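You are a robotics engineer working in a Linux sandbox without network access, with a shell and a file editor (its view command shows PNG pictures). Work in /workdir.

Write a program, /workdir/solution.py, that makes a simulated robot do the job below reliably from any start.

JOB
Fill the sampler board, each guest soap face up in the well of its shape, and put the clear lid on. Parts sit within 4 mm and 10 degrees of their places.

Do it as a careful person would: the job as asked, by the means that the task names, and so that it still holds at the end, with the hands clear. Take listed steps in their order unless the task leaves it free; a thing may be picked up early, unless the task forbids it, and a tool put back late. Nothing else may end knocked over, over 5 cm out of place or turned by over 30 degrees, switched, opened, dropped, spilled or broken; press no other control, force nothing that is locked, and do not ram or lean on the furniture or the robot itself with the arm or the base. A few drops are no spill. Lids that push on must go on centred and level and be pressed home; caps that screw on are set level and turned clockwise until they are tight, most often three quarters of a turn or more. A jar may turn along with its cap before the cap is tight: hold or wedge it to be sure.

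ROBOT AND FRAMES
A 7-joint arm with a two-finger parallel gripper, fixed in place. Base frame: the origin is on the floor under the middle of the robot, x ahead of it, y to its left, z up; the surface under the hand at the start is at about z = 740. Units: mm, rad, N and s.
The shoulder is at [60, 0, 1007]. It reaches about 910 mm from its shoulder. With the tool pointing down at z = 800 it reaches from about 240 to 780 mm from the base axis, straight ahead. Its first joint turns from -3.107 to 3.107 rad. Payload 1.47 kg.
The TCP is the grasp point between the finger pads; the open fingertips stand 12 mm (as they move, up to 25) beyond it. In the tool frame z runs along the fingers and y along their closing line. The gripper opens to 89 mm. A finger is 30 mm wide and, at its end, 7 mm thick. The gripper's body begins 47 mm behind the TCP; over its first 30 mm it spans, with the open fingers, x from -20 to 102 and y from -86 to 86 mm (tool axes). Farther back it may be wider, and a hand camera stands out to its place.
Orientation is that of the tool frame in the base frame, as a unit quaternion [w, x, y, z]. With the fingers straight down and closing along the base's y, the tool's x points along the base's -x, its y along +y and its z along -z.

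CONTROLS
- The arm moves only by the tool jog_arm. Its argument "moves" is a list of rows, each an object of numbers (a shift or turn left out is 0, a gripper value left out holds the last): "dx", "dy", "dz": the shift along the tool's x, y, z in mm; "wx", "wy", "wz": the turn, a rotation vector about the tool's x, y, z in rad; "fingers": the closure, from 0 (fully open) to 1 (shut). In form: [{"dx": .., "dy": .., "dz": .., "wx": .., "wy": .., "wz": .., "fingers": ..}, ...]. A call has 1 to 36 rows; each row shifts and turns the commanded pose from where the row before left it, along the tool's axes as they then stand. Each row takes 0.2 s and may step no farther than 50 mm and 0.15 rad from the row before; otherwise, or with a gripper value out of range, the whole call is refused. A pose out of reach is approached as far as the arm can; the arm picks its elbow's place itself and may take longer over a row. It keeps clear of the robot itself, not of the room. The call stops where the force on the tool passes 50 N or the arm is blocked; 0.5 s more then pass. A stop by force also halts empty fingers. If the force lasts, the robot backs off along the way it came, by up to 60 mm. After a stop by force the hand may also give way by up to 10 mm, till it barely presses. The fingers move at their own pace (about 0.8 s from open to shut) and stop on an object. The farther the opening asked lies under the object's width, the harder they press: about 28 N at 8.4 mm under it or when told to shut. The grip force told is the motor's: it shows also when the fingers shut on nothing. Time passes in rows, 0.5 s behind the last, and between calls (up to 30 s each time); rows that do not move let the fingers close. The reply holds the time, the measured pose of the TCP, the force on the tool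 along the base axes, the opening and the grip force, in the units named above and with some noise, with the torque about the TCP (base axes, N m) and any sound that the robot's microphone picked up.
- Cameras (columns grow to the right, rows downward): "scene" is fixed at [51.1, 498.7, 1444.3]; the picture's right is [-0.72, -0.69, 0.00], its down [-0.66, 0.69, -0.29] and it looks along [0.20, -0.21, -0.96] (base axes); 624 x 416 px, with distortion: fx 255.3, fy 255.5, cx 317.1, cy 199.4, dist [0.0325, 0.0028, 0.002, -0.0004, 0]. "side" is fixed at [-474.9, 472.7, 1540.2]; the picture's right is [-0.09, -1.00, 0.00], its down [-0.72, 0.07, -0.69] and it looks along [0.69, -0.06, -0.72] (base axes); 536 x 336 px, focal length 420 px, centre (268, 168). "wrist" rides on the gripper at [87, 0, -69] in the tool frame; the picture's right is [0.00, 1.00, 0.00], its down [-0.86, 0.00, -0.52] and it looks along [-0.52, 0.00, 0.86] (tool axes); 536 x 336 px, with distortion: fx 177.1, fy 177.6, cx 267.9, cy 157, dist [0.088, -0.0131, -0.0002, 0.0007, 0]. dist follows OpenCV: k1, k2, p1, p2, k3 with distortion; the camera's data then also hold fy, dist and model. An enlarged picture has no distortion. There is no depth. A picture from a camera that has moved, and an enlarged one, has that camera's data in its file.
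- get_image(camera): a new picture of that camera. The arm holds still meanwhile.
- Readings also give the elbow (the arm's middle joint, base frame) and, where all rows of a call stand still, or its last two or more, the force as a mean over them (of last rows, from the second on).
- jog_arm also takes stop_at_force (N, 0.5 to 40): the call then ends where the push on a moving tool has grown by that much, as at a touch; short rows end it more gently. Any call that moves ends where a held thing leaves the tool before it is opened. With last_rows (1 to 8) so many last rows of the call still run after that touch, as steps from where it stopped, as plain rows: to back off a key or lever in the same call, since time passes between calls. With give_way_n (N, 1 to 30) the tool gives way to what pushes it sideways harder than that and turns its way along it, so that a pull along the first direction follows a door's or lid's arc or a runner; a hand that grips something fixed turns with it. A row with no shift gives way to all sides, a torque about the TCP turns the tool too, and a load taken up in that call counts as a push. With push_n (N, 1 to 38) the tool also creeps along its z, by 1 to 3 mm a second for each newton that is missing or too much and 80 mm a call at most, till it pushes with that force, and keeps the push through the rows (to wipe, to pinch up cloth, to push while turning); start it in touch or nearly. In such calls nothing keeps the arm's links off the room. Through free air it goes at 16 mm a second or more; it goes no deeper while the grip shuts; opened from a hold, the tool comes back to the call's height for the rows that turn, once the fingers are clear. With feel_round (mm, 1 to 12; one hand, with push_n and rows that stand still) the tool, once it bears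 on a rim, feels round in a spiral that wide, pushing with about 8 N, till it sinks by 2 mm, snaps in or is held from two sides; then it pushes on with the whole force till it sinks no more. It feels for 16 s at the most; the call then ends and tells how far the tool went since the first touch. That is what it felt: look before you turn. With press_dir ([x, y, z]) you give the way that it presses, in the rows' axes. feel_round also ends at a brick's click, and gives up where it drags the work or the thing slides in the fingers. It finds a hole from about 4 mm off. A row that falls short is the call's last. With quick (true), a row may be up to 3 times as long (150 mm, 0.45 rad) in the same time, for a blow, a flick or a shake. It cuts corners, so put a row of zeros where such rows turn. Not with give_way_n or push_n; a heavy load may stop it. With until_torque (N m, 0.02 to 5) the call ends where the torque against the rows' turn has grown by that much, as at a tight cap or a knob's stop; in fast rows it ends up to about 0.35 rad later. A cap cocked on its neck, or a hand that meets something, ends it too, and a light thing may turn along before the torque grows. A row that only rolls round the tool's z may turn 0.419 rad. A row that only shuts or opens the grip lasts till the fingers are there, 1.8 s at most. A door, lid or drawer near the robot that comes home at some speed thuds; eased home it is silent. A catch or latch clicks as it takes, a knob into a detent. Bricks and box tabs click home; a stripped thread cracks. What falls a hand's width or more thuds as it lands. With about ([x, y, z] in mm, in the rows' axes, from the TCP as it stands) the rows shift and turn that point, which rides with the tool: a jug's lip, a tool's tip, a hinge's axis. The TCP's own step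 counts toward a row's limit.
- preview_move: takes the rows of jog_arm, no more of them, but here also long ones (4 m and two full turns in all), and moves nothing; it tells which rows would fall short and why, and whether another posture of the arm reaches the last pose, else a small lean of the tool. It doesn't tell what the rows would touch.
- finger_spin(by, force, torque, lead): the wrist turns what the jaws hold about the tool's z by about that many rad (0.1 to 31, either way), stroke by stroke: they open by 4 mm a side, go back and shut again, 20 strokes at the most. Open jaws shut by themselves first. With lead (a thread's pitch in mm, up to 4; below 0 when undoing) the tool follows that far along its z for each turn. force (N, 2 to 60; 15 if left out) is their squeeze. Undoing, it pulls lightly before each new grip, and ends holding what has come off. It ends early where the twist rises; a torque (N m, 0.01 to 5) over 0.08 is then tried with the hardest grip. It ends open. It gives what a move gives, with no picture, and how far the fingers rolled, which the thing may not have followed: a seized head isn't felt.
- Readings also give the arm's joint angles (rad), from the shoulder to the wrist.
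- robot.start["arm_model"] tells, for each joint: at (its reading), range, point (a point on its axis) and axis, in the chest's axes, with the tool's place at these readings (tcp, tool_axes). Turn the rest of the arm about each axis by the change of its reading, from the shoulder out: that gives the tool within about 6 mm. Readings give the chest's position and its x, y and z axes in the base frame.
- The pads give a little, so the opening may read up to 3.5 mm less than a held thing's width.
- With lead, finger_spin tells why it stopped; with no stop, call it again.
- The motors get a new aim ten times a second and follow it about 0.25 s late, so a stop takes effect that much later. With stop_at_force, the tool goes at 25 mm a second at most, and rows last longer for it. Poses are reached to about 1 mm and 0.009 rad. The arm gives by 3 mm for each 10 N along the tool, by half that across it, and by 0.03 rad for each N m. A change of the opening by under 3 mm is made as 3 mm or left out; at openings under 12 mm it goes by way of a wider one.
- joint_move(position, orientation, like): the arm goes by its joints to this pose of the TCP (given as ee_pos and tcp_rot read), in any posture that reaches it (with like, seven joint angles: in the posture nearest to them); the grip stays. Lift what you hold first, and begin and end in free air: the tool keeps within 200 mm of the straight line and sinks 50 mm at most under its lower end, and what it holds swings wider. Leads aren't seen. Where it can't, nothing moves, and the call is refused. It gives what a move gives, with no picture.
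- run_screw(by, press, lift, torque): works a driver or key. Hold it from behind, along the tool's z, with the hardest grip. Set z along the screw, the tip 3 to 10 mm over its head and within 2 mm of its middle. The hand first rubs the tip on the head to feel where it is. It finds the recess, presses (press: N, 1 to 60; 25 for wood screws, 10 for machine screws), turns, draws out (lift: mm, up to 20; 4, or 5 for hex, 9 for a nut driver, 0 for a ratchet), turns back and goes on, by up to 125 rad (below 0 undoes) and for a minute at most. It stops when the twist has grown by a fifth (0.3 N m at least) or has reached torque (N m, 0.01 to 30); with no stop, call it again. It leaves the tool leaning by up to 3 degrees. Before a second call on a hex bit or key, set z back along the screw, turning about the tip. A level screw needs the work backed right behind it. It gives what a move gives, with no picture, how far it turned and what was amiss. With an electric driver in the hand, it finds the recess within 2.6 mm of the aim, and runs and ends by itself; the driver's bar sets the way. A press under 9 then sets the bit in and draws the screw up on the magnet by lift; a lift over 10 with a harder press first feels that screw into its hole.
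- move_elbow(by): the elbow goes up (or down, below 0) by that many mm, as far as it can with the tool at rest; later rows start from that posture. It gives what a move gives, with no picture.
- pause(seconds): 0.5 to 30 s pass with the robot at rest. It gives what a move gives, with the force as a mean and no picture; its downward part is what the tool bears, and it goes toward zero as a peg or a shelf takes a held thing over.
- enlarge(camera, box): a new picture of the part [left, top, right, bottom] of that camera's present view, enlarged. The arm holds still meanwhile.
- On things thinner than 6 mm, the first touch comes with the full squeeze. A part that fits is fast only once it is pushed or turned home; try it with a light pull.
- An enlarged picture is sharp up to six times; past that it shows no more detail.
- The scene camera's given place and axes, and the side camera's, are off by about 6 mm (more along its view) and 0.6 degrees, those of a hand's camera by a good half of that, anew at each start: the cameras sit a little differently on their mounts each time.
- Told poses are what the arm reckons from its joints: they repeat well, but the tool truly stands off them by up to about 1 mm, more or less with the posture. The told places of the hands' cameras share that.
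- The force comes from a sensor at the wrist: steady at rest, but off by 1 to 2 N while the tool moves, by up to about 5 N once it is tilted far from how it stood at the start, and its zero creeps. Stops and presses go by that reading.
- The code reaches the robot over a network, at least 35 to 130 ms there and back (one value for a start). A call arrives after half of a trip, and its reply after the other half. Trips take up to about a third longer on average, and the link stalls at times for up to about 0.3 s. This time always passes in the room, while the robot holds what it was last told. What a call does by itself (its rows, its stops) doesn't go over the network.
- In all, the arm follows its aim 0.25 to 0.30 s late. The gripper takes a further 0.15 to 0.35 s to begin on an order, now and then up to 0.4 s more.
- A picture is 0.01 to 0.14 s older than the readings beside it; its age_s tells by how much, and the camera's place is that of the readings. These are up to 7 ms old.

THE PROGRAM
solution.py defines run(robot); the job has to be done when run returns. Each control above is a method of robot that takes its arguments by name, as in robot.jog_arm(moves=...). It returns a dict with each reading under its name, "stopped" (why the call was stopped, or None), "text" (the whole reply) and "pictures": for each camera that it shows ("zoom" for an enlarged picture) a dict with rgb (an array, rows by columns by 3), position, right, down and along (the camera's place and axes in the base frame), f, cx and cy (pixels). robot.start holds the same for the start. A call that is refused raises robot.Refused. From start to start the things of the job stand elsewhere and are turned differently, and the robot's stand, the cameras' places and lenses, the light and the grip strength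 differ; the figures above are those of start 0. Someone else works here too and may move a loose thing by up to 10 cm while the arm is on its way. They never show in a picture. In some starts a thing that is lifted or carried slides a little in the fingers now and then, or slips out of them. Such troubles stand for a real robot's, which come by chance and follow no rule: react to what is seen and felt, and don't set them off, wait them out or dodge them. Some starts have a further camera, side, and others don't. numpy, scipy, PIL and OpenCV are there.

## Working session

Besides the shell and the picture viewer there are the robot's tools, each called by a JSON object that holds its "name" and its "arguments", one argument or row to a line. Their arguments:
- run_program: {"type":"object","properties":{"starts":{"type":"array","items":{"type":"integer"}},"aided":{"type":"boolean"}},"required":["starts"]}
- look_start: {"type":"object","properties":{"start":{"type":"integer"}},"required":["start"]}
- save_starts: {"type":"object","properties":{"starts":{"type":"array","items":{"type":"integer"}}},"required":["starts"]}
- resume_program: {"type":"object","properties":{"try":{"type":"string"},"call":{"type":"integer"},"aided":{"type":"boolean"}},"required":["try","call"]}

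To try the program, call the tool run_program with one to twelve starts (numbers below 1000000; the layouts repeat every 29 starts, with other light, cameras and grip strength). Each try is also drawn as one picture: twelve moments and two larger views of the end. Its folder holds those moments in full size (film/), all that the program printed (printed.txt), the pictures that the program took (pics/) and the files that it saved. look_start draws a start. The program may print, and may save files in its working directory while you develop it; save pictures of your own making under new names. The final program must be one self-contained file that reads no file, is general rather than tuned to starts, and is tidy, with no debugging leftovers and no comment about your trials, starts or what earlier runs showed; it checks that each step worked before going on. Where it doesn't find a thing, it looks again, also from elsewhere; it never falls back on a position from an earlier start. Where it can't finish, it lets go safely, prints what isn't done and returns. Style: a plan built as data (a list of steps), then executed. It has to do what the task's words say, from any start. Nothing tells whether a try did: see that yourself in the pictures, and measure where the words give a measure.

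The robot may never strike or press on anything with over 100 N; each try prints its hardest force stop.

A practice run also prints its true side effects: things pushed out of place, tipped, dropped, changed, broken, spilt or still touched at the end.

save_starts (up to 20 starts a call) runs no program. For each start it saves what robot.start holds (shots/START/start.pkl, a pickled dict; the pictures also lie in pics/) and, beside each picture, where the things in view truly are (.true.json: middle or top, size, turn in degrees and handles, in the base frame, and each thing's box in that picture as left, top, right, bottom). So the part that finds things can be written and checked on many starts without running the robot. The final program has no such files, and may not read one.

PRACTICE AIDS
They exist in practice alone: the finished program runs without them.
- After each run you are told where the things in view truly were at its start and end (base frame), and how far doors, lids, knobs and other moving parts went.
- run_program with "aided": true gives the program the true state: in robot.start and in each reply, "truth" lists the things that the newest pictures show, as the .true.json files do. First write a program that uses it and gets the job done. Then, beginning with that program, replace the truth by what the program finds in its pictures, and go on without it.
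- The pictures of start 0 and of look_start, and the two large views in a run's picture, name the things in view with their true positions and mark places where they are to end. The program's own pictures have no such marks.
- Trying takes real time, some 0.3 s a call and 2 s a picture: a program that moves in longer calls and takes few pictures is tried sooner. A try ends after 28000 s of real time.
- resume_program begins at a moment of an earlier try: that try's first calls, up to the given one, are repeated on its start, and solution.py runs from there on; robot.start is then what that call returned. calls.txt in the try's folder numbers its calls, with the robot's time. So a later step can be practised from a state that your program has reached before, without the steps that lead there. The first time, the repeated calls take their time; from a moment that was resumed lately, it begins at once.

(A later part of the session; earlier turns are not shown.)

View /workdir/v/a.png

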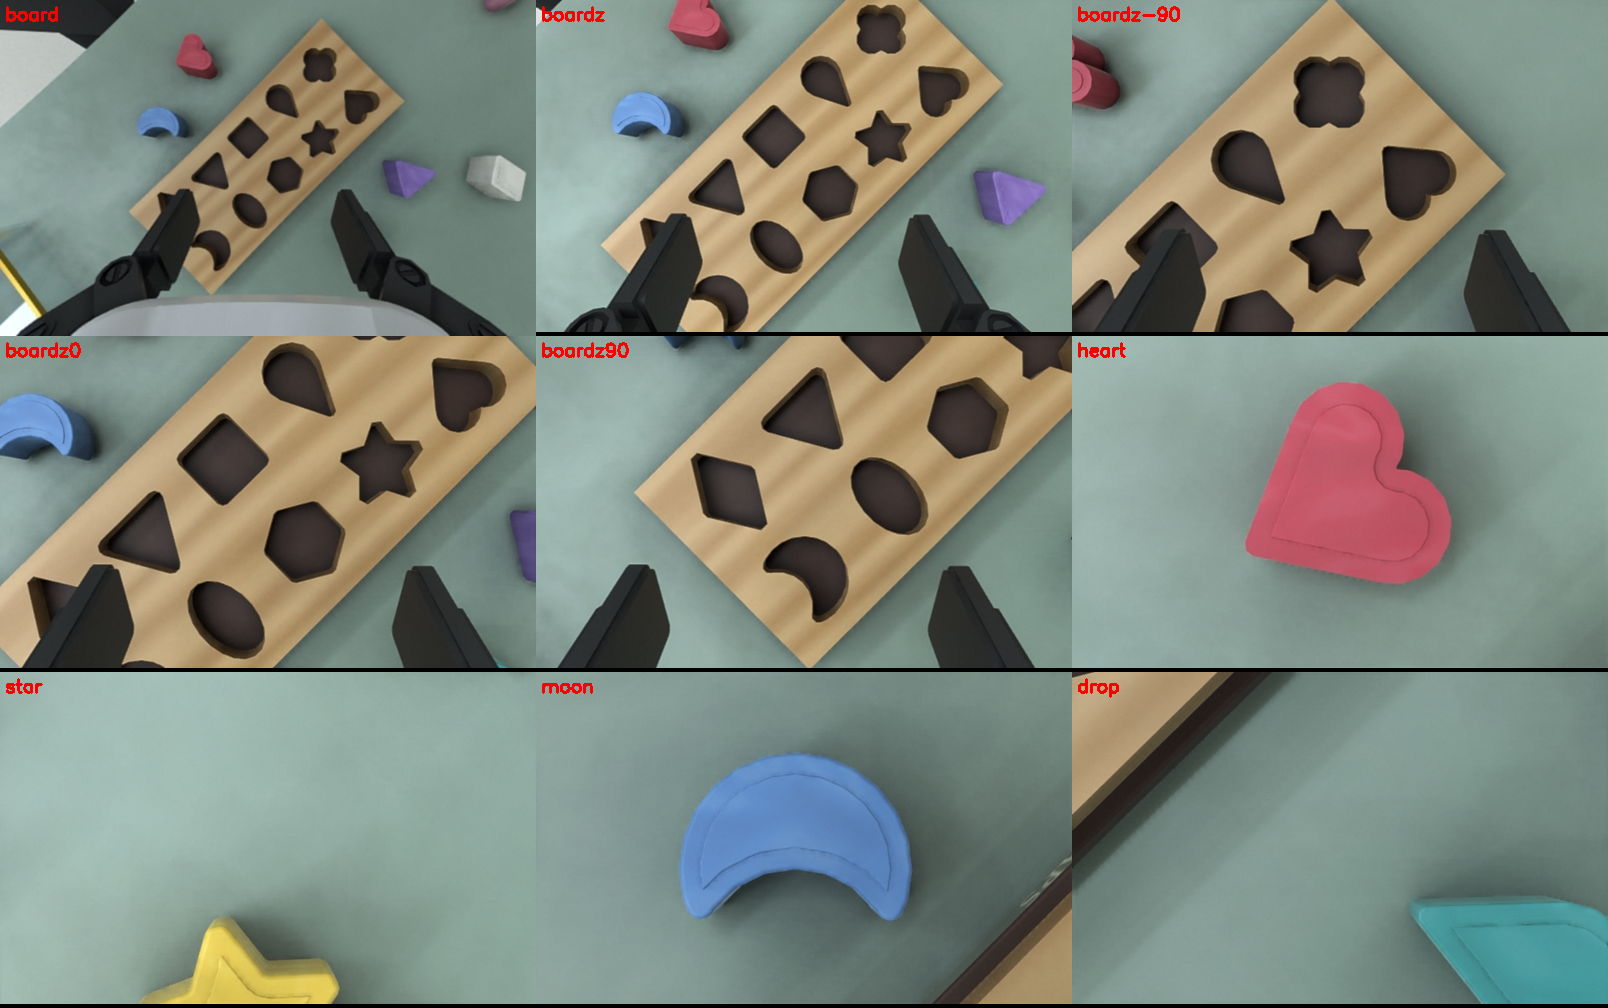

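View /workdir/v/b.png

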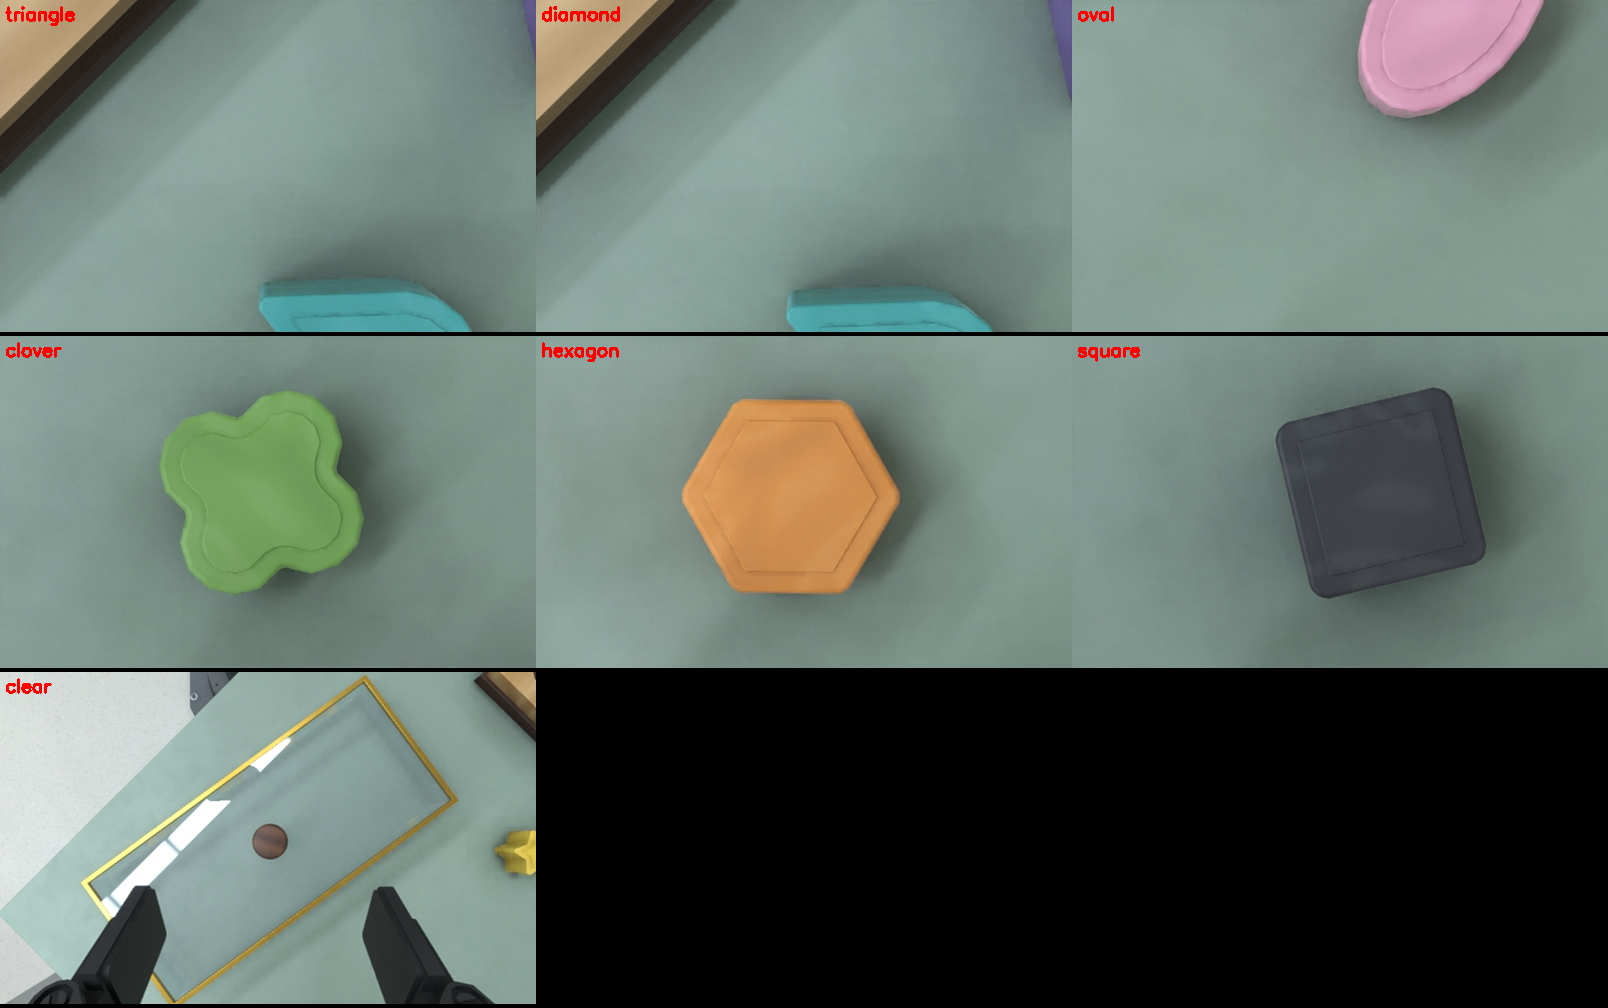

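View /workdir/runs/004_start0/film.png

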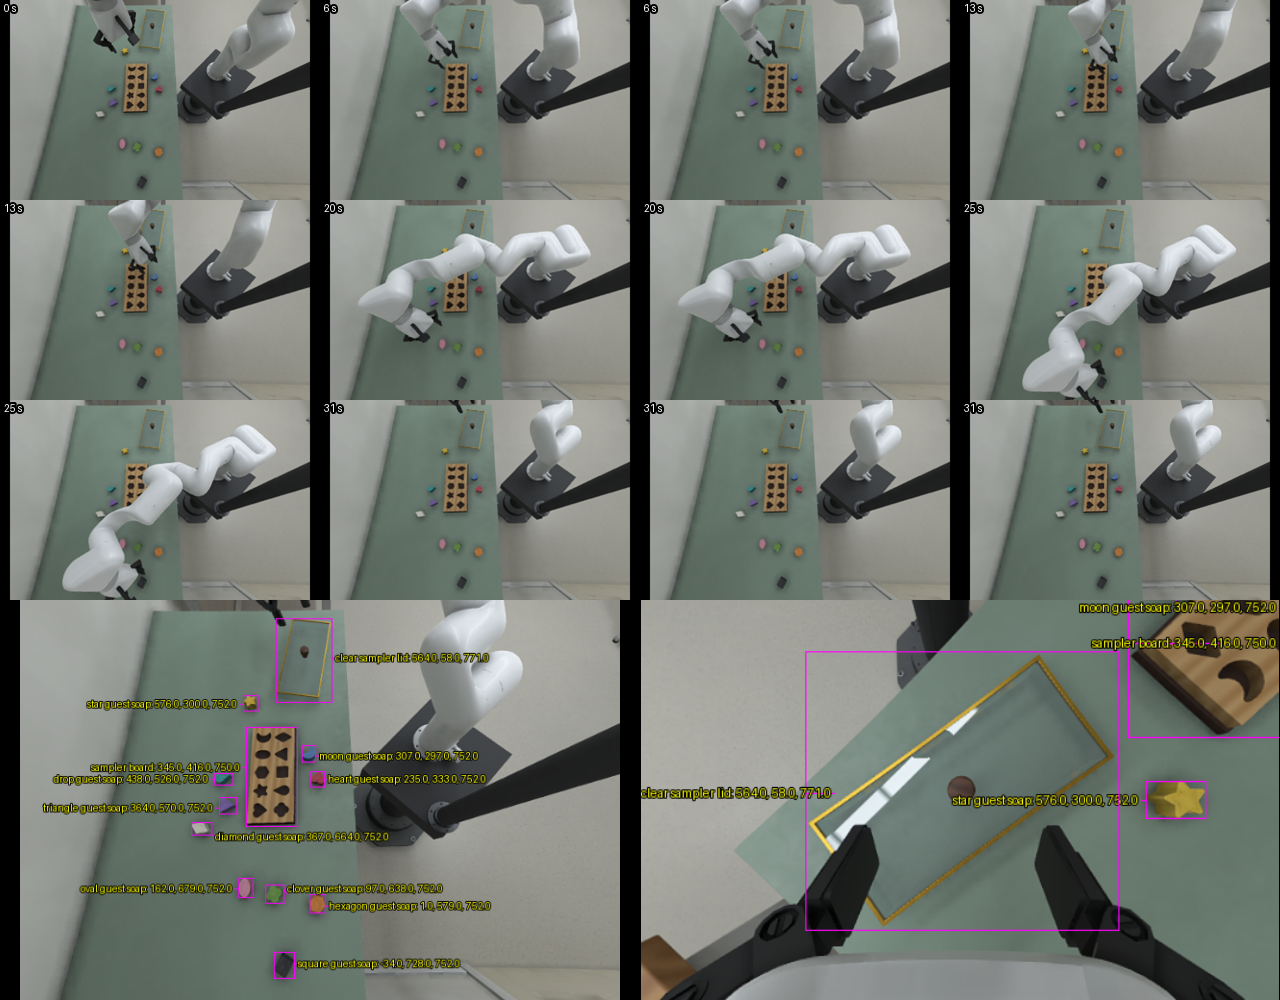

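```bash
cd /workdir; mkdir -p dev; cat > /tmp/d.py <<'E'
import pickle,numpy as np
from scipy.spatial.transform import Rotation as Rot
np.set_printoptions(precision=4,suppress=True,linewidth=200)
for i in range(0,29,2):
    s=pickle.load(open(f'shots/{i}/start.pkl','rb'))
    p=s['pictures']['wrist']; q=s['tcp_rot']; R=np.array(s['arm_model']['tool_axes']).T
    print(i,R.T@(p['position']-s['ee_pos']),R.T@p['right'],R.T@p['along'],p['f'],p['fy'],p['cx'],p['cy'],p['dist'],p['rgb'].shape)
E
python3 /tmp/d.py
cat > dev/base.py <<'E'
import numpy as np, pickle
from scipy.spatial.transform import Rotation as Rot
np.set_printoptions(precision=3,suppress=True,linewidth=200)
def rot(q): return Rot.from_quat([q[1],q[2],q[3],q[0]]).as_matrix()
def down(yaw,tilt=0):
    R=Rot.from_euler('z',yaw).as_matrix()@np.diag([-1.,1,-1])
    return R@Rot.from_euler('y',tilt).as_matrix()
class Dev:
    def __init__(s,robot):
        s.robot=robot; s.r=robot.start; s.log=[]
        s.T={t['name'].split()[0]:t for t in robot.start.get('truth',[])}
    def rows(s,p,R,f=None,step=40):
        r=s.r; p0=np.array(r['ee_pos']); R0=rot(r['tcp_rot']); p=np.array(p,float)
        w=Rot.from_matrix(R0.T@R).as_rotvec()
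        n=int(max(1,np.ceil(np.linalg.norm(p-p0)/step),np.ceil(np.linalg.norm(w)/.14)))
        rows=[];Rc=R0
        for i in range(n):
            d=Rc.T@(p-p0)/n
            row=dict(dx=d[0],dy=d[1],dz=d[2],wx=w[0]/n,wy=w[1]/n,wz=w[2]/n)
            if f is not None: row['fingers']=f
            rows.append({k:float(v) for k,v in row.items()})
            Rc=Rc@Rot.from_rotvec(w/n).as_matrix()
        return rows
    def go(s,p,R,f=None,step=40,still=0,**kw):
        s.r=s.robot.jog_arm(moves=s.rows(p,R,f,step)+[{'dx':0.}]*still,**kw)
        return s.r
    def jog(s,rows,**kw):
        s.r=s.robot.jog_arm(moves=rows,**kw); return s.r
    def shot(s,name,box=None,cam='wrist'):
        r=s.robot.get_image(camera=cam) if box is None else s.robot.enlarge(camera=cam,box=box)
        s.log.append((name,r,s.r))
        if 'truth' in r:
            for t in r['truth']: s.T[t['name'].split()[0]]=t
        return r
    def save(s): pickle.dump(s.log,open('log.pkl','wb'))
E
cat dev/base.py > solution.py; cat >> solution.py <<'E'
def run(robot):
    d=Dev(robot)
    P=np.array([640,250,850.])
    r=d.go(P,down(0)); print(r.keys()); print(r['ee_pos'],r['tcp_rot'])
    for i in range(4):
        r=robot.pause(seconds=0.5); print('pause',r['time_s'],r['ee_pos'],r['tcp_rot'])
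    for i in range(4):
        r=d.jog([{'dx':0.}]); print('zero',r['time_s'],r['ee_pos'],r['tcp_rot'])
    for i in range(6):
        r=d.jog([{'dy':0.5}]); print('dy.5',r['time_s'],r['ee_pos'],r['tcp_rot'])
    for i in range(6):
        r=d.jog([{'dy':-5.}]); print('dy-5',r['time_s'],r['ee_pos'],r['tcp_rot'])
    for i in range(6):
        r=d.go(P,down(0)); print('go',r['time_s'],r['ee_pos'],r['tcp_rot'])
    for i in range(4):
        r=d.jog([{'dz':10.}]*2); print('dz20',r['time_s'],r['ee_pos'],r['tcp_rot'])
        r=d.jog([{'dz':-10.}]*2); print('dz-20',r['time_s'],r['ee_pos'],r['tcp_rot'])
    r=d.shot('a'); print(r.keys(), r['text'])
    r=robot.preview_move(moves=[{'dx':-300.}]); print(r)
    r=robot.preview_move(moves=[{'dx':30.},{'wz':3.0},{'wz':3.0}]); print(r['text'])
    r=robot.preview_move(moves=[{'wz':-3.0}]); print(r['text'])
    r=robot.preview_move(moves=[{'dx':30.}]); print(r['text'])
    for f in (0,.2,.4,.5,.6,.7,.8,1.):
        d.go([640,250,790],down(0),f=f,still=4)
        print('f',f,d.r['opening'],d.r['grip_force'])
        d.shot('f%.1f'%f,[134,110,402,278])
        r=d.go([640,250,745],down(0),step=3,stop_at_force=3); print('  touch',r['ee_pos'],r['force'],r['stopped'],r['time_s'])
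        r=robot.pause(seconds=0.5); print('  after',r['ee_pos'],r['force']); d.r=r
        if f==0.6: print(r['text'])
        d.go([640,250,790],down(0))
    d.save()
E
```

```text
0 [ 85.8931  -0.3704 -69.9087] [0.0004 1.     0.0011] [-0.5165 -0.0007  0.8563] 177.1 177.6 267.9 157.0 [ 0.088  -0.0131 -0.0002  0.0007  0.    ] (336, 536, 3)
2 [ 86.6064   0.5369 -69.7913] [-0.0009  1.     -0.0019] [-0.5155  0.0011  0.8569] 177.1 177.6 267.9 157.0 [ 0.088  -0.0131 -0.0002  0.0007  0.    ] (336, 536, 3)
4 [ 85.9725   0.1026 -69.7343] [-0.0003  1.      0.0006] [-0.517  -0.0006  0.856 ] 177.1 177.6 267.9 157.0 [ 0.088  -0.0131 -0.0002  0.0007  0.    ] (336, 536, 3)
6 [ 86.3799   0.3331 -69.5254] [ 0.0007  1.     -0.0002] [-0.5171  0.0005  0.856 ] 177.1 177.6 267.9 157.0 [ 0.088  -0.0131 -0.0002  0.0007  0.    ] (336, 536, 3)
8 [ 86.9559  -0.2698 -69.9304] [ 0.0005  1.     -0.0016] [-0.5167  0.0017  0.8562] 177.1 177.6 267.9 157.0 [ 0.088  -0.0131 -0.0002  0.0007  0.    ] (336, 536, 3)
10 [ 86.4029   0.2969 -69.6222] [ 0.0001  1.     -0.0014] [-0.5164  0.0012  0.8563] 177.1 177.6 267.9 157.0 [ 0.088  -0.0131 -0.0002  0.0007  0.    ] (336, 536, 3)
12 [ 87.0867  -0.5671 -69.9169] [ 0.0001  1.     -0.    ] [-0.5167  0.      0.8561] 177.1 177.6 267.9 157.0 [ 0.088  -0.0131 -0.0002  0.0007  0.    ] (336, 536, 3)
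14 [ 86.5207  -0.5904 -69.6736] [0.0009 1.     0.0017] [-0.5181 -0.0009  0.8553] 177.1 177.6 267.9 157.0 [ 0.088  -0.0131 -0.0002  0.0007  0.    ] (336, 536, 3)
16 [ 86.9139   0.2268 -69.683 ] [-0.0002  1.     -0.0001] [-0.5169  0.      0.856 ] 177.1 177.6 267.9 157.0 [ 0.088  -0.0131 -0.0002  0.0007  0.    ] (336, 536, 3)
18 [ 86.8135  -0.6968 -69.7818] [ 0.0007  1.     -0.0005] [-0.5186  0.0008  0.8551] 177.1 177.6 267.9 157.0 [ 0.088  -0.0131 -0.0002  0.0007  0.    ] (336, 536, 3)
20 [ 86.5076   0.4044 -69.8735] [0.0006 1.     0.0009] [-0.5177 -0.0005  0.8555] 177.1 177.6 267.9 157.0 [ 0.088  -0.0131 -0.0002  0.0007  0.    ] (336, 536, 3)
22 [ 86.9348   0.2278 -69.7566] [-0.0006  1.     -0.    ] [-0.5167 -0.0003  0.8562] 177.1 177.6 267.9 157.0 [ 0.088  -0.0131 -0.0002  0.0007  0.    ] (336, 536, 3)
24 [ 86.1494  -0.0337 -69.8396] [-0.0004  1.     -0.0005] [-0.5176  0.0002  0.8556] 177.1 177.6 267.9 157.0 [ 0.088  -0.0131 -0.0002  0.0007  0.    ] (336, 536, 3)
26 [ 86.5437   0.4961 -69.8691] [ 0.0009  1.     -0.0002] [-0.5168  0.0005  0.8561] 177.1 177.6 267.9 157.0 [ 0.088  -0.0131 -0.0002  0.0007  0.    ] (336, 536, 3)
28 [ 86.8794  -0.5444 -69.6263] [-0.0001  1.     -0.0004] [-0.517   0.0003  0.856 ] 177.1 177.6 267.9 157.0 [ 0.088  -0.0131 -0.0002  0.0007  0.    ] (336, 536, 3)
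```

{"name": "run_program", "arguments": {
  "starts": [13],
  "aided": true
}}

```text
start 13: the program ran to its end; ended at 94 s after 80 calls; force stops 0; side effects: none; picture: runs/005_start13/film.png
truly, at the start (base frame, mm): sampler board middle [491.0, 19.0, 750.0], turned 4.0 degrees; heart guest soap middle [480.0, 319.0, 752.0], turned 99.0 degrees; star guest soap middle [347.0, -139.0, 752.0], turned -2.0 degrees; hexagon guest soap middle [268.0, -15.0, 752.0], turned 3.0 degrees; oval guest soap middle [454.0, 201.0, 752.0], turned -120.0 degrees; moon guest soap middle [651.0, -111.0, 752.0], turned 64.0 degrees; clover guest soap middle [602.0, 167.0, 752.0], turned -23.0 degrees; drop guest soap middle [252.0, -151.0, 752.0], turned 115.0 degrees; square guest soap middle [402.0, 279.0, 752.0], turned -26.0 degrees; triangle guest soap middle [254.0, 307.0, 752.0], turned -111.0 degrees; diamond guest soap middle [367.0, 453.0, 752.0], turned 8.0 degrees; clear sampler lid middle [413.0, -356.0, 771.0], turned -175.0 degrees
truly, at the end (base frame, mm): sampler board middle [491.0, 19.0, 750.0], turned 4.0 degrees; heart guest soap middle [480.0, 319.0, 752.0], turned 99.0 degrees; star guest soap middle [347.0, -139.0, 752.0], turned -2.0 degrees; hexagon guest soap middle [268.0, -15.0, 752.0], turned 3.0 degrees; oval guest soap middle [454.0, 201.0, 752.0], turned -120.0 degrees; moon guest soap middle [651.0, -111.0, 752.0], turned 64.0 degrees; clover guest soap middle [602.0, 167.0, 752.0], turned -23.0 degrees; drop guest soap middle [252.0, -151.0, 752.0], turned 115.0 degrees; square guest soap middle [402.0, 279.0, 752.0], turned -26.0 degrees; triangle guest soap middle [254.0, 307.0, 752.0], turned -111.0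 degrees; diamond guest soap middle [367.0, 453.0, 752.0], turned 8.0 degrees; clear sampler lid middle [413.0, -356.0, 771.0], turned -175.0 degrees
 88.8 0.0
  touch [640.2, 249.8, 753.1] [-0.2, -0.6, 0.7] stopped in row 15: the force on the tool changed by as much as was asked; the commanded pose now lies on the row's line, as far along as the tool got 43.1
  after [640.3, 249.9, 753.1] [-0.1, -0.7, 0.3]
f 0.2 70.8 0.0
  touch [640.3, 250.3, 759.3] [-0.5, 0.1, 0.7] stopped in row 13: the force on the tool changed by as much as was asked; the commanded pose now lies on the row's line, as far along as the tool got 50.7
  after [640.4, 250.3, 759.3] [-0.8, 0.1, 0.6]
f 0.4 52.8 0.0
  touch [640.4, 250.6, 763.4] [-0.2, -0.5, 0.7] stopped in row 11: the force on the tool changed by as much as was asked; the commanded pose now lies on the row's line, as far along as the tool got 57.4
  after [640.4, 250.6, 763.4] [-0.5, -0.6, 0.5]
f 0.5 43.9 0.1
  touch [640.7, 250.0, 764.4] [-0.2, -0.6, 0.7] stopped in row 11: the force on the tool changed by as much as was asked; the commanded pose now lies on the row's line, as far along as the tool got 64.0
  after [640.7, 250.1, 764.5] [-0.5, -0.6, 0.6]
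f 0.6 36.0 0.0
  touch [640.5, 250.5, 765.5] [-0.6, 0.2, 0.7] stopped in row 11: the force on the tool changed by as much as was asked; the commanded pose now lies on the row's line, as far along as the tool got 70.7
  after [640.7, 250.4, 765.5] [-0.4, 0.5, 0.2]
time_s: 71.8
ee_pos: [640.7, 250.4, 765.5]
tcp_rot: [0.0, 0.0, 1.0, 0.0]
force: [-0.4, 0.5, 0.2]
mean force: [-0.41, 0.39, 0.32]
moment: [-0.06, -0.04, 0.0]
opening: 36.0
grip_force: 0.1
joint angles: [0.511, 0.798, -0.134, 1.484, 0.126, 0.869, -2.806]
elbow: [278.1, 113.9, 1174.0]
chest position: [0.0, 0.0, 1007.0]
chest axes: [[1.0, 0.0, 0.0], [0.0, 1.0, 0.0], [0.0, 0.0, 1.0]]
f 0.7 26.8 0.1
  touch [640.2, 249.6, 766.0] [-0.5, -0.2, 0.8] stopped in row 10: the force on the tool changed by as much as was asked; the commanded pose now lies on the row's line, as far along as the tool got 77.8
  after [640.1, 249.7, 766.0] [-0.7, -0.4, 0.4]
f 0.8 18.0 0.2
  touch [640.5, 250.2, 766.3] [0.0, -0.3, 0.3] stopped in row 10: the force on the tool changed by as much as was asked; the commanded pose now lies on the row's line, as far along as the tool got 84.8
  after [640.6, 250.2, 766.4] [-0.3, -0.3, 0.2]
f 1.0 0.0 22.6
  touch [640.2, 250.5, 765.2] [-0.3, -0.4, 0.6] stopped in row 11: the force on the tool changed by as much as was asked; the commanded pose now lies on the row's line, as far along as the tool got 92.0
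  after [640.3, 250.5, 765.2] [-0.3, -0.1, 0.8]
```

```bash
cd /workdir; head -c 6000 runs/005_start13/printed.txt; cat > dev/mont.py <<'E'
import pickle,numpy as np,cv2,sys
def mont(ims,out,cols=3,size=(536,336)):
    o=[]
    for n,a in ims:
        im=np.zeros((size[1],size[0],3),np.uint8)
        if a.shape[1]>size[0] or a.shape[0]>size[1]:
            s=min(size[0]/a.shape[1],size[1]/a.shape[0]); a=cv2.resize(a,None,fx=s,fy=s,interpolation=cv2.INTER_AREA)
        a=a[:size[1],:size[0]]
        im[:a.shape[0],:a.shape[1]]=a[:,:,::-1]
        cv2.putText(im,str(n),(5,18),0,0.55,(0,0,255),2); o.append(im)
    while len(o)%cols: o.append(o[0]*0)
    cv2.imwrite(out,np.vstack([np.hstack(o[r:r+cols]) for r in range(0,len(o),cols)]))
if __name__=='__main__':
    L=pickle.load(open(sys.argv[1]+'/log.pkl','rb'))
    a,b=int(sys.argv[2]),int(sys.argv[3])
    mont([(l[0],list(l[1]['pictures'].values())[0]['rgb']) for l in L[a:b]],'v/a.png')
E
python3 dev/mont.py runs/005_start13 0 9
```

```text
dict_keys(['stopped', 'text', 'time_s', 'ee_pos', 'tcp_rot', 'force', 'moment', 'opening', 'grip_force', 'joint angles', 'elbow', "joints allow a turn about the tool's z of", 'chest position', 'chest axes', 'truth', 'pictures'])
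[639.7, 249.0, 850.0] [0.0, 0.0, 1.0, 0.0]
pause 4.5 [639.8, 249.3, 850.5] [0.001, 0.0, 1.0, 0.0]
pause 5.5 [639.7, 249.2, 850.6] [0.001, 0.0, 1.0, 0.0]
pause 6.7 [639.7, 249.2, 850.6] [0.001, 0.0, 1.0, 0.0]
pause 7.8 [639.7, 249.2, 850.6] [0.001, 0.0, 1.0, 0.0]
zero 8.6 [639.7, 249.2, 850.5] [0.001, 0.0, 1.0, 0.0]
zero 9.4 [639.7, 249.2, 850.6] [0.001, 0.0, 1.0, 0.0]
zero 10.3 [639.7, 249.2, 850.6] [0.001, 0.0, 1.0, 0.0]
zero 11.2 [639.7, 249.2, 850.6] [0.001, 0.0, 1.0, 0.0]
dy.5 12.0 [640.0, 250.1, 850.7] [0.001, 0.0, 1.0, 0.0]
dy.5 12.9 [640.1, 250.0, 850.8] [0.001, 0.0, 1.0, 0.0]
dy.5 13.7 [639.7, 251.5, 850.7] [0.001, 0.0, 1.0, 0.0]
dy.5 14.6 [639.9, 251.1, 850.8] [0.001, 0.0, 1.0, 0.0]
dy.5 15.5 [640.3, 252.1, 850.5] [0.001, 0.0, 1.0, 0.0]
dy.5 16.3 [640.4, 252.0, 850.7] [0.001, 0.0, 1.0, 0.0]
dy-5 17.1 [640.2, 247.4, 850.7] [0.001, 0.0, 1.0, 0.0]
dy-5 18.0 [640.1, 242.8, 850.5] [0.001, 0.0, 1.0, 0.0]
dy-5 18.9 [640.2, 238.1, 850.7] [0.001, 0.0, 1.0, 0.0]
dy-5 19.7 [640.0, 233.2, 851.0] [0.001, 0.0, 1.0, 0.0]
dy-5 20.6 [639.9, 227.8, 850.9] [0.001, 0.0, 1.0, 0.0]
dy-5 21.5 [639.7, 222.9, 850.7] [0.001, 0.0, 1.0, 0.0]
go 23.2 [640.9, 249.0, 850.0] [0.001, 0.0, 1.0, 0.0]
go 24.8 [639.4, 250.6, 850.3] [0.001, 0.0, 1.0, 0.0]
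go 25.7 [639.5, 250.9, 850.0] [0.001, 0.0, 1.0, 0.0]
go 26.5 [640.0, 249.5, 849.9] [-0.004, 0.0, 1.0, 0.002]
go 27.4 [640.1, 249.4, 850.0] [-0.001, 0.0, 1.0, -0.004]
go 28.2 [640.6, 250.1, 849.9] [0.002, 0.0, 1.0, 0.002]
dz20 29.3 [640.1, 250.5, 829.8] [0.002, 0.0, 1.0, 0.001]
dz-20 30.4 [640.1, 250.4, 850.0] [0.002, 0.0, 1.0, 0.002]
dz20 31.6 [640.2, 250.8, 829.8] [0.002, 0.0, 1.0, 0.002]
dz-20 32.6 [640.5, 250.7, 849.9] [0.003, 0.0, 1.0, 0.002]
dz20 33.7 [640.2, 250.3, 829.4] [0.002, 0.0, 1.0, 0.001]
dz-20 34.7 [640.2, 250.3, 850.4] [0.003, 0.0, 1.0, 0.002]
dz20 35.8 [640.3, 249.9, 829.9] [0.002, 0.0, 1.0, 0.001]
dz-20 36.9 [640.2, 250.2, 849.8] [0.002, 0.0, 1.0, 0.002]
dict_keys(['stopped', 'text', 'taken', 'truth', 'pictures']) taken
{'stopped': None, 'text': 'would fall short: row 1 (row 1: the arm is stretched; short by 206.0 mm and 0.0 rad; no clear posture reaches the last pose from here)', 'would fall short': 'row 1 (row 1: the arm is stretched; short by 206.0 mm and 0.0 rad; no clear posture reaches the last pose from here)', 'truth': [{'name': 'sampler board', 'centre': [491.0, 19.0, 750.0], 'size': [306.0, 136.0, 21.0], 'yaw': 4.0, 'tilt': 0, 'foot_top_z': [740.0, 761.0]}, {'name': 'heart guest soap', 'centre': [480.0, 319.0, 752.0], 'size': [40.0, 37.0, 24.0], 'yaw': 99.0, 'tilt': 0, 'foot_top_z': [740.0, 764.0]}, {'name': 'star guest soap', 'centre': [347.0, -139.0, 752.0], 'size': [41.0, 39.0, 24.0], 'yaw': -2.0, 'tilt': 0, 'foot_top_z': [740.0, 764.0]}, {'name': 'hexagon guest soap', 'centre': [268.0, -15.0, 752.0], 'size': [36.0, 41.0, 24.0], 'yaw': 3.0, 'tilt': 0, 'foot_top_z': [740.0, 764.0]}, {'name': 'oval guest soap', 'centre': [454.0, 201.0, 752.0], 'size': [28.0, 45.0, 24.0], 'yaw': -120.0, 'tilt': 0, 'foot_top_z': [740.0, 764.0]}, {'name': 'moon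 guest soap', 'centre': [651.0, -111.0, 752.0], 'size': [32.0, 44.0, 24.0], 'yaw': 64.0, 'tilt': 0, 'foot_top_z': [740.0, 764.0]}, {'name': 'clover guest soap', 'centre': [602.0, 167.0, 752.0], 'size': [41.0, 41.0, 24.0], 'yaw': -23.0, 'tilt': 0, 'foot_top_z': [740.0, 764.0]}, {'name': 'drop guest soap', 'centre': [252.0, -151.0, 752.0], 'size': [29.0, 44.0, 24.0], 'yaw': 115.0, 'tilt': 0, 'foot_top_z': [740.0, 764.0]}, {'name': 'square guest soap', 'centre': [402.0, 279.0, 752.0], 'size': [34.0, 34.0, 24.0], 'yaw': -26.0, 'tilt': 0, 'foot_top_z': [740.0, 764.0]}, {'name': 'triangle guest soap', 'centre': [254.0, 307.0, 752.0], 'size': [42.0, 37.0, 24.0], 'yaw': -111.0, 'tilt': 0, 'foot_top_z': [740.0, 764.0]}, {'name': 'diamond guest soap', 'centre': [367.0, 453.0, 752.0], 'size': [33.0, 50.0, 24.0], 'yaw': 8.0, 'tilt': 0, 'foot_top_z': [740.0, 764.0]}, {'name': 'clear sampler lid', 'centre': [413.0, -356.0, 771.0], 'size': [306.0, 136.0, 61.0], 'yaw': -175.0, 'tilt': 0, 'foot_top_z': [740.0, 801.0]}], 'pictures': {}}
every row is in reach
would fall short: row 1 (row 1: joint 7 at its end (1 is at the shoulder); short by 0.0 mm and 2.094 rad; another posture of the arm reaches the last pose)
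every row is in reach
f 0 88.8 0.0
  touch [640.2, 249.8, 753.1] [-0.2, -0.6, 0.7] stopped in row 15: the force on the tool changed by as much as was asked; the commanded pose now lies on the row's line, as far along as the tool got 43.1
  after [640.3, 249.9, 753.1] [-0.1, -0.7, 0.3]
f 0.2 70.8 0.0
  touch [640.3, 250.3, 759.3] [-0.5, 0.1, 0.7] stopped in row 13: the force on the tool changed by as much as was asked; the commanded pose now lies on the row's line, as far along as the tool got 50.7
  after [640.4, 250.3, 759.3] [-0.8, 0.1, 0.6]
f 0.4 52.8 0.0
  touch [640.4, 250.6, 763.4] [-0.2, -0.5, 0.7] stopped in row 11: the force on the tool changed by as much as was asked; the commanded pose now lies on the row's line, as far along as the tool got 57.4
  after [640.4, 250.6, 763.4] [-0.5, -0.6, 0.5]
f 0.5 43.9 0.1
  touch [640.7, 250.0, 764.4] [-0.2, -0.6, 0.7] stopped in row 11: the force on the tool changed by as much as was asked; the commanded pose now lies on the row's line, as far along as the tool got 64.0
  after [640.7, 250.1, 764.5] [-0.5, -0.6, 0.6]
f 0.6 36.0 0.0
  touch [640.5, 250.5, 765.5] [-0.6, 0.2, 0.7] stopped in row 11: the force on the tool changed by as much as was asked; the commanded pose now lies on the row's line, as far along as the tool got 70.7
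  after [640.7, 250.4, 765.5] [-0.4, 0.5, 0.2]
time_s: 71.8
ee_pos: [640.7, 250.4, 765.5]
tcp_rot: [0.0, 0.0, 1.0, 0.0]
force: [-0.4, 0.5, 0.2]
mean force: [-0.41, 0.39, 0.32]
moment: [-0.06, -0.04, 0.0]
opening:
```

View /workdir/v/a.png

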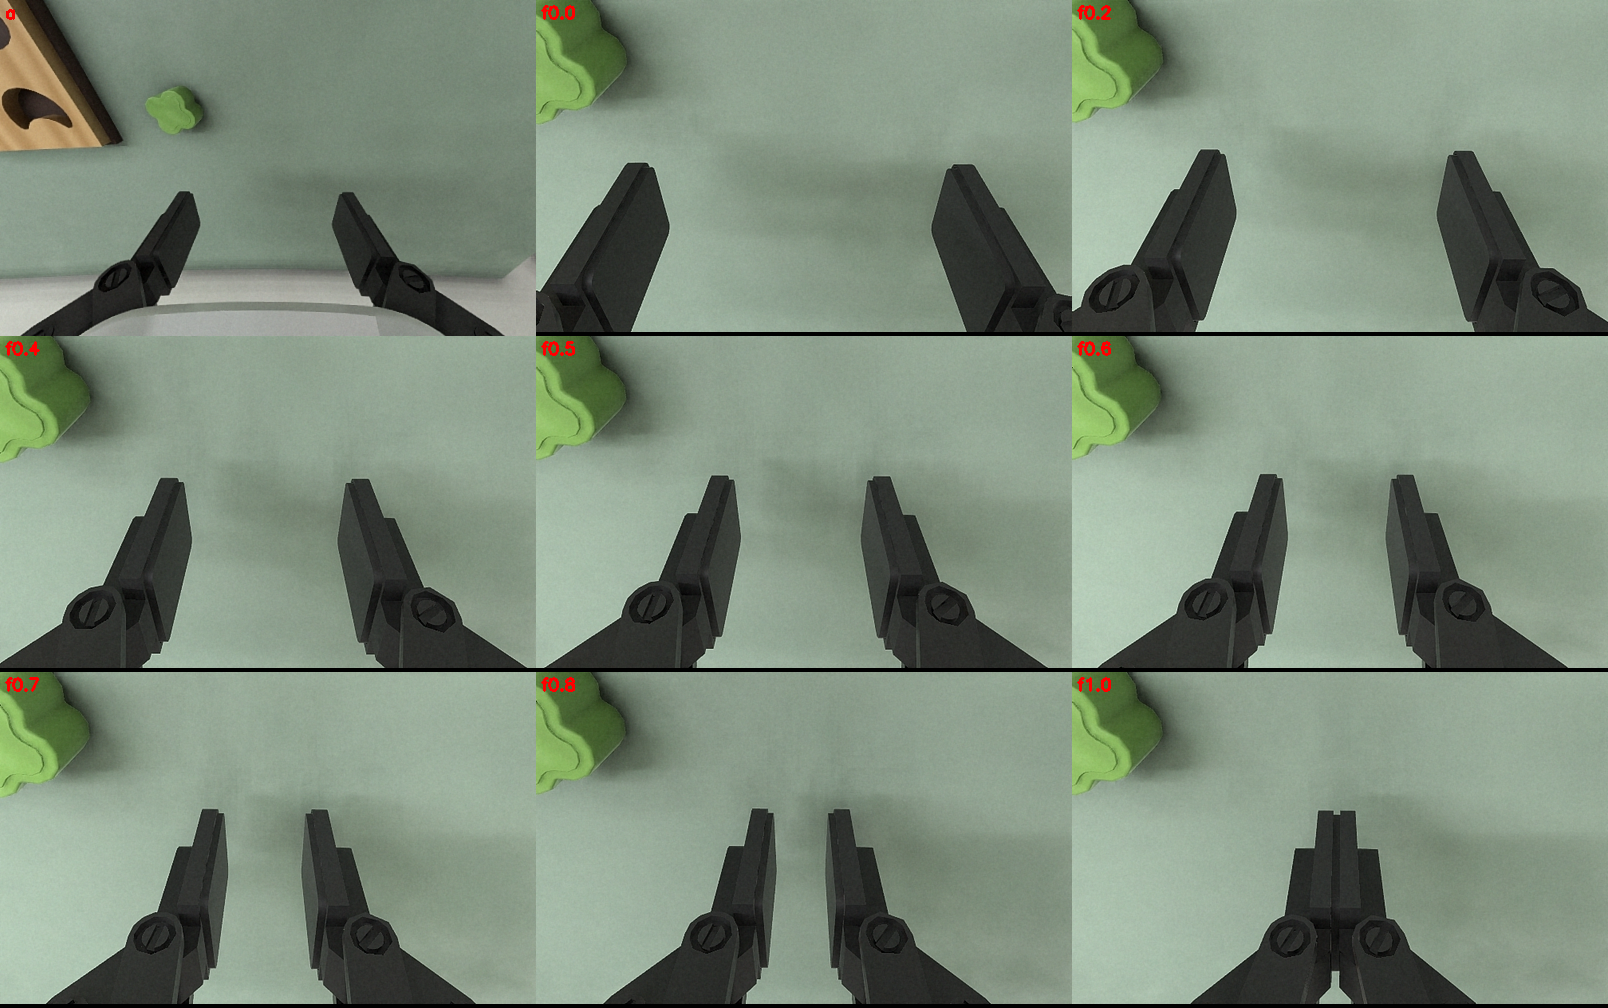

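```bash
cd /workdir; cat > dev/base.py <<'E'
import numpy as np, pickle
from scipy.spatial.transform import Rotation as Rot
np.set_printoptions(precision=3,suppress=True,linewidth=200)
SH=np.array([60.,0,1007]); FLIP=np.diag([1.,-1,-1])
def rot(q): return Rot.from_quat([q[1],q[2],q[3],q[0]]).as_matrix()
def rv(v): return Rot.from_rotvec(v).as_matrix()
def rz(a): return rv([0,0,a])
def wrap(a): return (a+np.pi)%(2*np.pi)-np.pi
def axes(h,lean=0): return rz(h)@FLIP@rv([0,lean,0])
def az(p): return np.arctan2(p[1],p[0]-60)
def tocyl(p,R):
    a=az(p); R=rz(-a)@R; z=R[:,2]; c=np.cross([0,0,-1],z); s=np.linalg.norm(c)
    t=c/max(s,1e-12)*np.arctan2(s,-z[2]); x=(rv(-t)@R)[:,0]
    return np.array([a,np.hypot(p[0]-60,p[1]),p[2],np.arctan2(x[1],x[0]),t[0],t[1]])
def fromcyl(c):
    return np.array([60+c[1]*np.cos(c[0]),c[1]*np.sin(c[0]),c[2]]), rz(c[0])@rv([c[4],c[5],0])@rz(c[3])@FLIP
def stretch(p,R):
    v=p-246.7*R[:,2]-SH; a=v@R[:,2]; return np.hypot(a,np.sqrt(v@v-a*a)-76)
CAMP=np.array([86.6,0,-69.7])
class Dev:
    def __init__(s,robot):
        s.robot=robot; s.r=robot.start; s.log=[]; s.sync()
        s.T={t['name'].split()[0]:t for t in robot.start.get('truth',[])}
    def sync(s): s.p=np.array(s.r['ee_pos']); s.R=rot(s.r['tcp_rot'])
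    def go(s,p,R,f=None,step=40,still=0,**kw):
        p=np.array(p,float); a=tocyl(s.p,s.R); b=tocyl(p,R)
        a[3]=-s.r['joint angles'][6]+wrap(a[3]+s.r['joint angles'][6])
        n=1
        while True:
            P=[fromcyl(a+(b-a)*i/n) for i in range(n+1)]
            D=[(u[1].T@(v[0]-u[0]),Rot.from_matrix(u[1].T@v[1]).as_rotvec()) for u,v in zip(P,P[1:])]
            if all(np.linalg.norm(d)<=step and np.linalg.norm(w)<=.145 for d,w in D): break
            n+=1
        rows=[dict(zip(('dx','dy','dz','wx','wy','wz'),map(float,np.r_[d,w]))) for d,w in D]+[{'dx':0.} for _ in range(still)]
        if f is not None: rows[0]['fingers']=float(f)
        for i in range(0,len(rows),36):
            s.r=s.robot.jog_arm(moves=rows[i:i+36],**kw)
            if s.r['stopped']: break
        s.p,s.R=p,R
        s.err=(np.array(s.r['ee_pos'])-p,Rot.from_matrix(rot(s.r['tcp_rot'])@R.T).as_rotvec())
        if s.r['stopped'] or np.linalg.norm(s.err[0])>3:
            print('SHORT',p,s.r['ee_pos'],s.r['stopped']); s.sync()
        return s.r
    def jog(s,rows,**kw):
        s.r=s.robot.jog_arm(moves=rows,**kw); return s.r
    def shot(s,name,box=None,cam='wrist'):
        r=s.robot.get_image(camera=cam) if box is None else s.robot.enlarge(camera=cam,box=box)
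        s.log.append((name,r,s.r))
        if 'truth' in r:
            for t in r['truth']: s.T[t['name'].split()[0]]=t
        return r
    def zoom(s,name,X,k):
        q=s.R.T@(np.array(X)-s.p)-CAMP
        x,y,z=q[1],q@[-.856,0,-.517],q@[-.517,0,.856]
        x,y=x/z,y/z; r2=x*x+y*y; g=1+.088*r2-.0131*r2*r2
        u,v=267.9+177.1*x*g,157+177.6*y*g; w,h=268/k,168/k
        u=np.clip(u,w,536-w); v=np.clip(v,h,336-h)
        return s.shot(name,[int(round(t)) for t in (u-w,v-h,u+w,v+h)])
    def look(s,X,dist,roll=0,off=0,lean=0):
        X=np.array(X,float); h=az(X)+roll; R=axes(h,lean)
        c=X+dist*np.array([np.sin(off)*np.cos(h),np.sin(off)*np.sin(h),np.cos(off)])
        p=c-R@CAMP
        tip=p+25*R[:,2]
        if tip[2]<795: print('LOW',tip)
        s.go(p,R,still=2)
        print(s.err[0],s.err[1]*1000,np.array(s.r['joint angles']),round(stretch(p,R)),round(tocyl(p,R)[3],2))
    def save(s): pickle.dump(s.log,open('log.pkl','wb'))
E
cat dev/base.py > solution.py; cat >> solution.py <<'E'
def run(robot):
    d=Dev(robot); T=d.T
    b=np.array(T['sampler']['centre']); b[2]=761; Rb=rz(np.radians(T['sampler']['yaw']))
    for roll,off,lean,dist in [(0,.2,0,280),(1.57,.2,0,230),(2.7,.2,0,280),(-1.57,.2,0,230),(-1.57,.75,0,260),(1.57,0,.4,230),(1.57,.8,-.35,260),(0,.8,-.3,300),(0,0,.4,280)]:
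        d.look(b,dist,roll,off,lean); d.zoom(f'board{roll}_{off}_{lean}',b,1.7)
    for j,y in enumerate((29,-29)):
        for i in range(5):
            X=b+Rb@[(i-2)*56,y,0]
            d.look(X,170,1.57); d.zoom(f'well{j}{i}',X,5)
    for sx in (-1,1):
        for sy in (-1,1):
            X=b+Rb@[sx*145,sy*60,-5]
            d.look(X,210,sy*(1.57-sx*.6),.75); d.zoom(f'corner{sx}{sy}',X,5)
    for k in ('moon','star','drop','hexagon','oval','clover','heart','square','triangle','diamond'):
        X=np.array(T[k]['centre']); X[2]=764
        roll=1.57 if X[0]<300 else 0
        d.look(X,170,roll); d.zoom(k,X,6)
        X[2]=752
        d.look(X,205,1.3,.75); d.zoom(k+'1',X,6)
        d.look(X,205,-1.3,.75); d.zoom(k+'2',X,6)
    d.go(d.p+[0,0,100],d.R)
    X=np.array(T['clear']['centre']); Rl=rz(np.radians(T['clear']['yaw']))
    for roll,off,dist in [(2.3,.1,260),(-.9,.1,260),(-.9,.75,280),(.7,.75,300)]:
        d.look(X,dist,roll,off); d.zoom(f'lid{roll}_{off}',X,1.7)
        d.zoom(f'knob{roll}_{off}',X+[0,0,15],6)
        d.zoom(f'lidc{roll}_{off}',X+Rl@[-145,60,-15],6)
    d.save()
E
```

```text
(no output)
```

{"name": "run_program", "arguments": {
  "starts": [13],
  "aided": true
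}}

```text
start 13: the program ran to its end; ended at 213 s after 123 calls; force stops 0; side effects: none; picture: runs/006_start13/film.png
truly, at the start (base frame, mm): sampler board middle [491.0, 19.0, 750.0], turned 4.0 degrees; heart guest soap middle [480.0, 319.0, 752.0], turned 99.0 degrees; star guest soap middle [347.0, -139.0, 752.0], turned -2.0 degrees; hexagon guest soap middle [268.0, -15.0, 752.0], turned 3.0 degrees; oval guest soap middle [454.0, 201.0, 752.0], turned -120.0 degrees; moon guest soap middle [651.0, -111.0, 752.0], turned 64.0 degrees; clover guest soap middle [602.0, 167.0, 752.0], turned -23.0 degrees; drop guest soap middle [252.0, -151.0, 752.0], turned 115.0 degrees; square guest soap middle [402.0, 279.0, 752.0], turned -26.0 degrees; triangle guest soap middle [254.0, 307.0, 752.0], turned -111.0 degrees; diamond guest soap middle [367.0, 453.0, 752.0], turned 8.0 degrees; clear sampler lid middle [413.0, -356.0, 771.0], turned -175.0 degrees
truly, at the end (base frame, mm): sampler board middle [491.0, 19.0, 750.0], turned 4.0 degrees; heart guest soap middle [480.0, 319.0, 752.0], turned 99.0 degrees; star guest soap middle [347.0, -139.0, 752.0], turned -2.0 degrees; hexagon guest soap middle [268.0, -15.0, 752.0], turned 3.0 degrees; oval guest soap middle [454.0, 201.0, 752.0], turned -120.0 degrees; moon guest soap middle [651.0, -111.0, 752.0], turned 64.0 degrees; clover guest soap middle [602.0, 167.0, 752.0], turned -23.0 degrees; drop guest soap middle [252.0, -151.0, 752.0], turned 115.0 degrees; square guest soap middle [402.0, 279.0, 752.0], turned -26.0 degrees; triangle guest soap middle [254.0, 307.0, 752.0], turned -111.0 degrees; diamond guest soap middle [367.0, 453.0, 752.0], turned 8.0 degrees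; clear sampler lid middle [413.0, -356.0, 771.0], turned -175.0 degrees
0.796 -0.682  3.011 -0.613  0.899  1.522] 169 -1.07
SHORT [376.858 161.646 864.3  ] [379.6, 163.4, 863.6] None
[ 2.742  1.754 -0.7  ] [-3.423 -2.881 -9.44 ] [ 1.323 -0.314 -0.852  2.58  -0.339  0.801  0.272] 298 0.0
[-0.795  0.733 -0.296] [0.698 7.177 1.634] [ 1.47   0.272 -0.899  2.248  0.319  0.754 -1.422] 390 1.19
[-0.128  0.948  0.504] [2.635 1.026 1.153] [ 1.618  0.618 -1.333  2.208  0.778  0.935  0.634] 390 -1.19
[-0.339  0.8    0.1  ] [-2.572  3.656  2.155] [ 1.421  0.424 -1.19   2.126  0.499  0.918 -0.36 ] 418 -0.0
[-0.108  0.785 -0.996] [-0.079  5.657  0.195] [ 0.948  0.648 -0.681  1.7    0.478  0.972 -1.511] 513 1.21
[-0.06   0.844 -0.596] [-1.754  0.96   2.259] [ 1.047  0.897 -1.11   1.667  0.871  1.154  0.7  ] 513 -1.21
[-0.437  1.379  0.2  ] [ 2.533 -1.257 -0.377] [ 2.012  0.26  -1.386  2.292  0.351  0.831 -0.258] 379 0.0
[-0.651  1.73  -0.096] [-2.779 -0.533  2.701] [ 1.421  0.541 -0.757  1.89   0.468  0.897 -1.52 ] 474 1.21
[-0.587  0.775 -0.696] [ 3.792 -1.279  5.032] [ 1.524  0.815 -1.171  1.857  0.864  1.086  0.653] 474 -1.21
[-1.297  1.342 -0.1  ] [ 0.     0.    -3.492] [ 2.691  0.511 -2.009  2.569  0.602  0.901 -0.456] 298 0.0
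[-0.849  1.042 -0.096] [0.513 4.444 4.044] [ 1.78   0.305 -1.     2.248  0.38   0.763 -1.468] 389 1.19
[-0.778  1.288 -0.996] [ 4.417  0.694 -1.873] [ 1.868  0.73  -1.396  2.201  0.894  1.009  0.564] 389 -1.19
[-1.071  1.22  -0.1  ] [ 1.364 -2.478 -3.231] [ 2.779  0.377 -2.005  2.522  0.464  0.84  -2.152] 315 1.8
[-0.511  1.933  0.104] [-1.829  0.811  0.143] [ 2.829  0.456 -1.672  2.501  0.651  0.808 -1.646] 313 1.17
[-0.775  1.835 -0.096] [ 2.563  3.667 -0.366] [ 2.569  0.443 -1.679  2.506  0.644  0.798  0.689] 313 -1.17
[-0.417  1.488  0.9  ] [ 0.     0.    -3.161] [ 2.115  0.278 -1.173  2.211  0.344  0.85  -0.248] 398 -0.0
[-0.891  1.61  -0.296] [-1.815  0.84  -2.745] [ 1.639  0.574 -0.66   1.798  0.431  0.922 -1.485] 493 1.21
[-0.658  1.357 -0.096] [ 2.297  1.65  -0.558] [ 1.773  0.836 -1.115  1.765  0.845  1.107  0.693] 493 -1.21
SHORT [ 409.338 -416.533  960.001] [406.5, -415.5, 958.0] None
[-2.838  1.033 -2.001] [ 4.285  1.286 -0.419] [ 0.002  0.429 -1.042  1.742  0.396  1.204 -2.658] 508 2.38
[-0.089  0.084  0.399] [-4.321 -1.16  -1.503] [ 0.691  0.895 -1.772  2.002  0.88   1.447  0.354] 438 -1.0
[-0.34  -0.176  0.627] [-4.321 -1.16  -1.503] [ 0.035  0.948 -1.398  1.642  0.951  1.384  0.195] 517 -0.76
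[ 0.082 -0.748  0.293] [-4.086 -1.819  1.598] [ 0.145  0.803 -1.166  1.511  0.75   1.321 -1.009] 545 0.57
```

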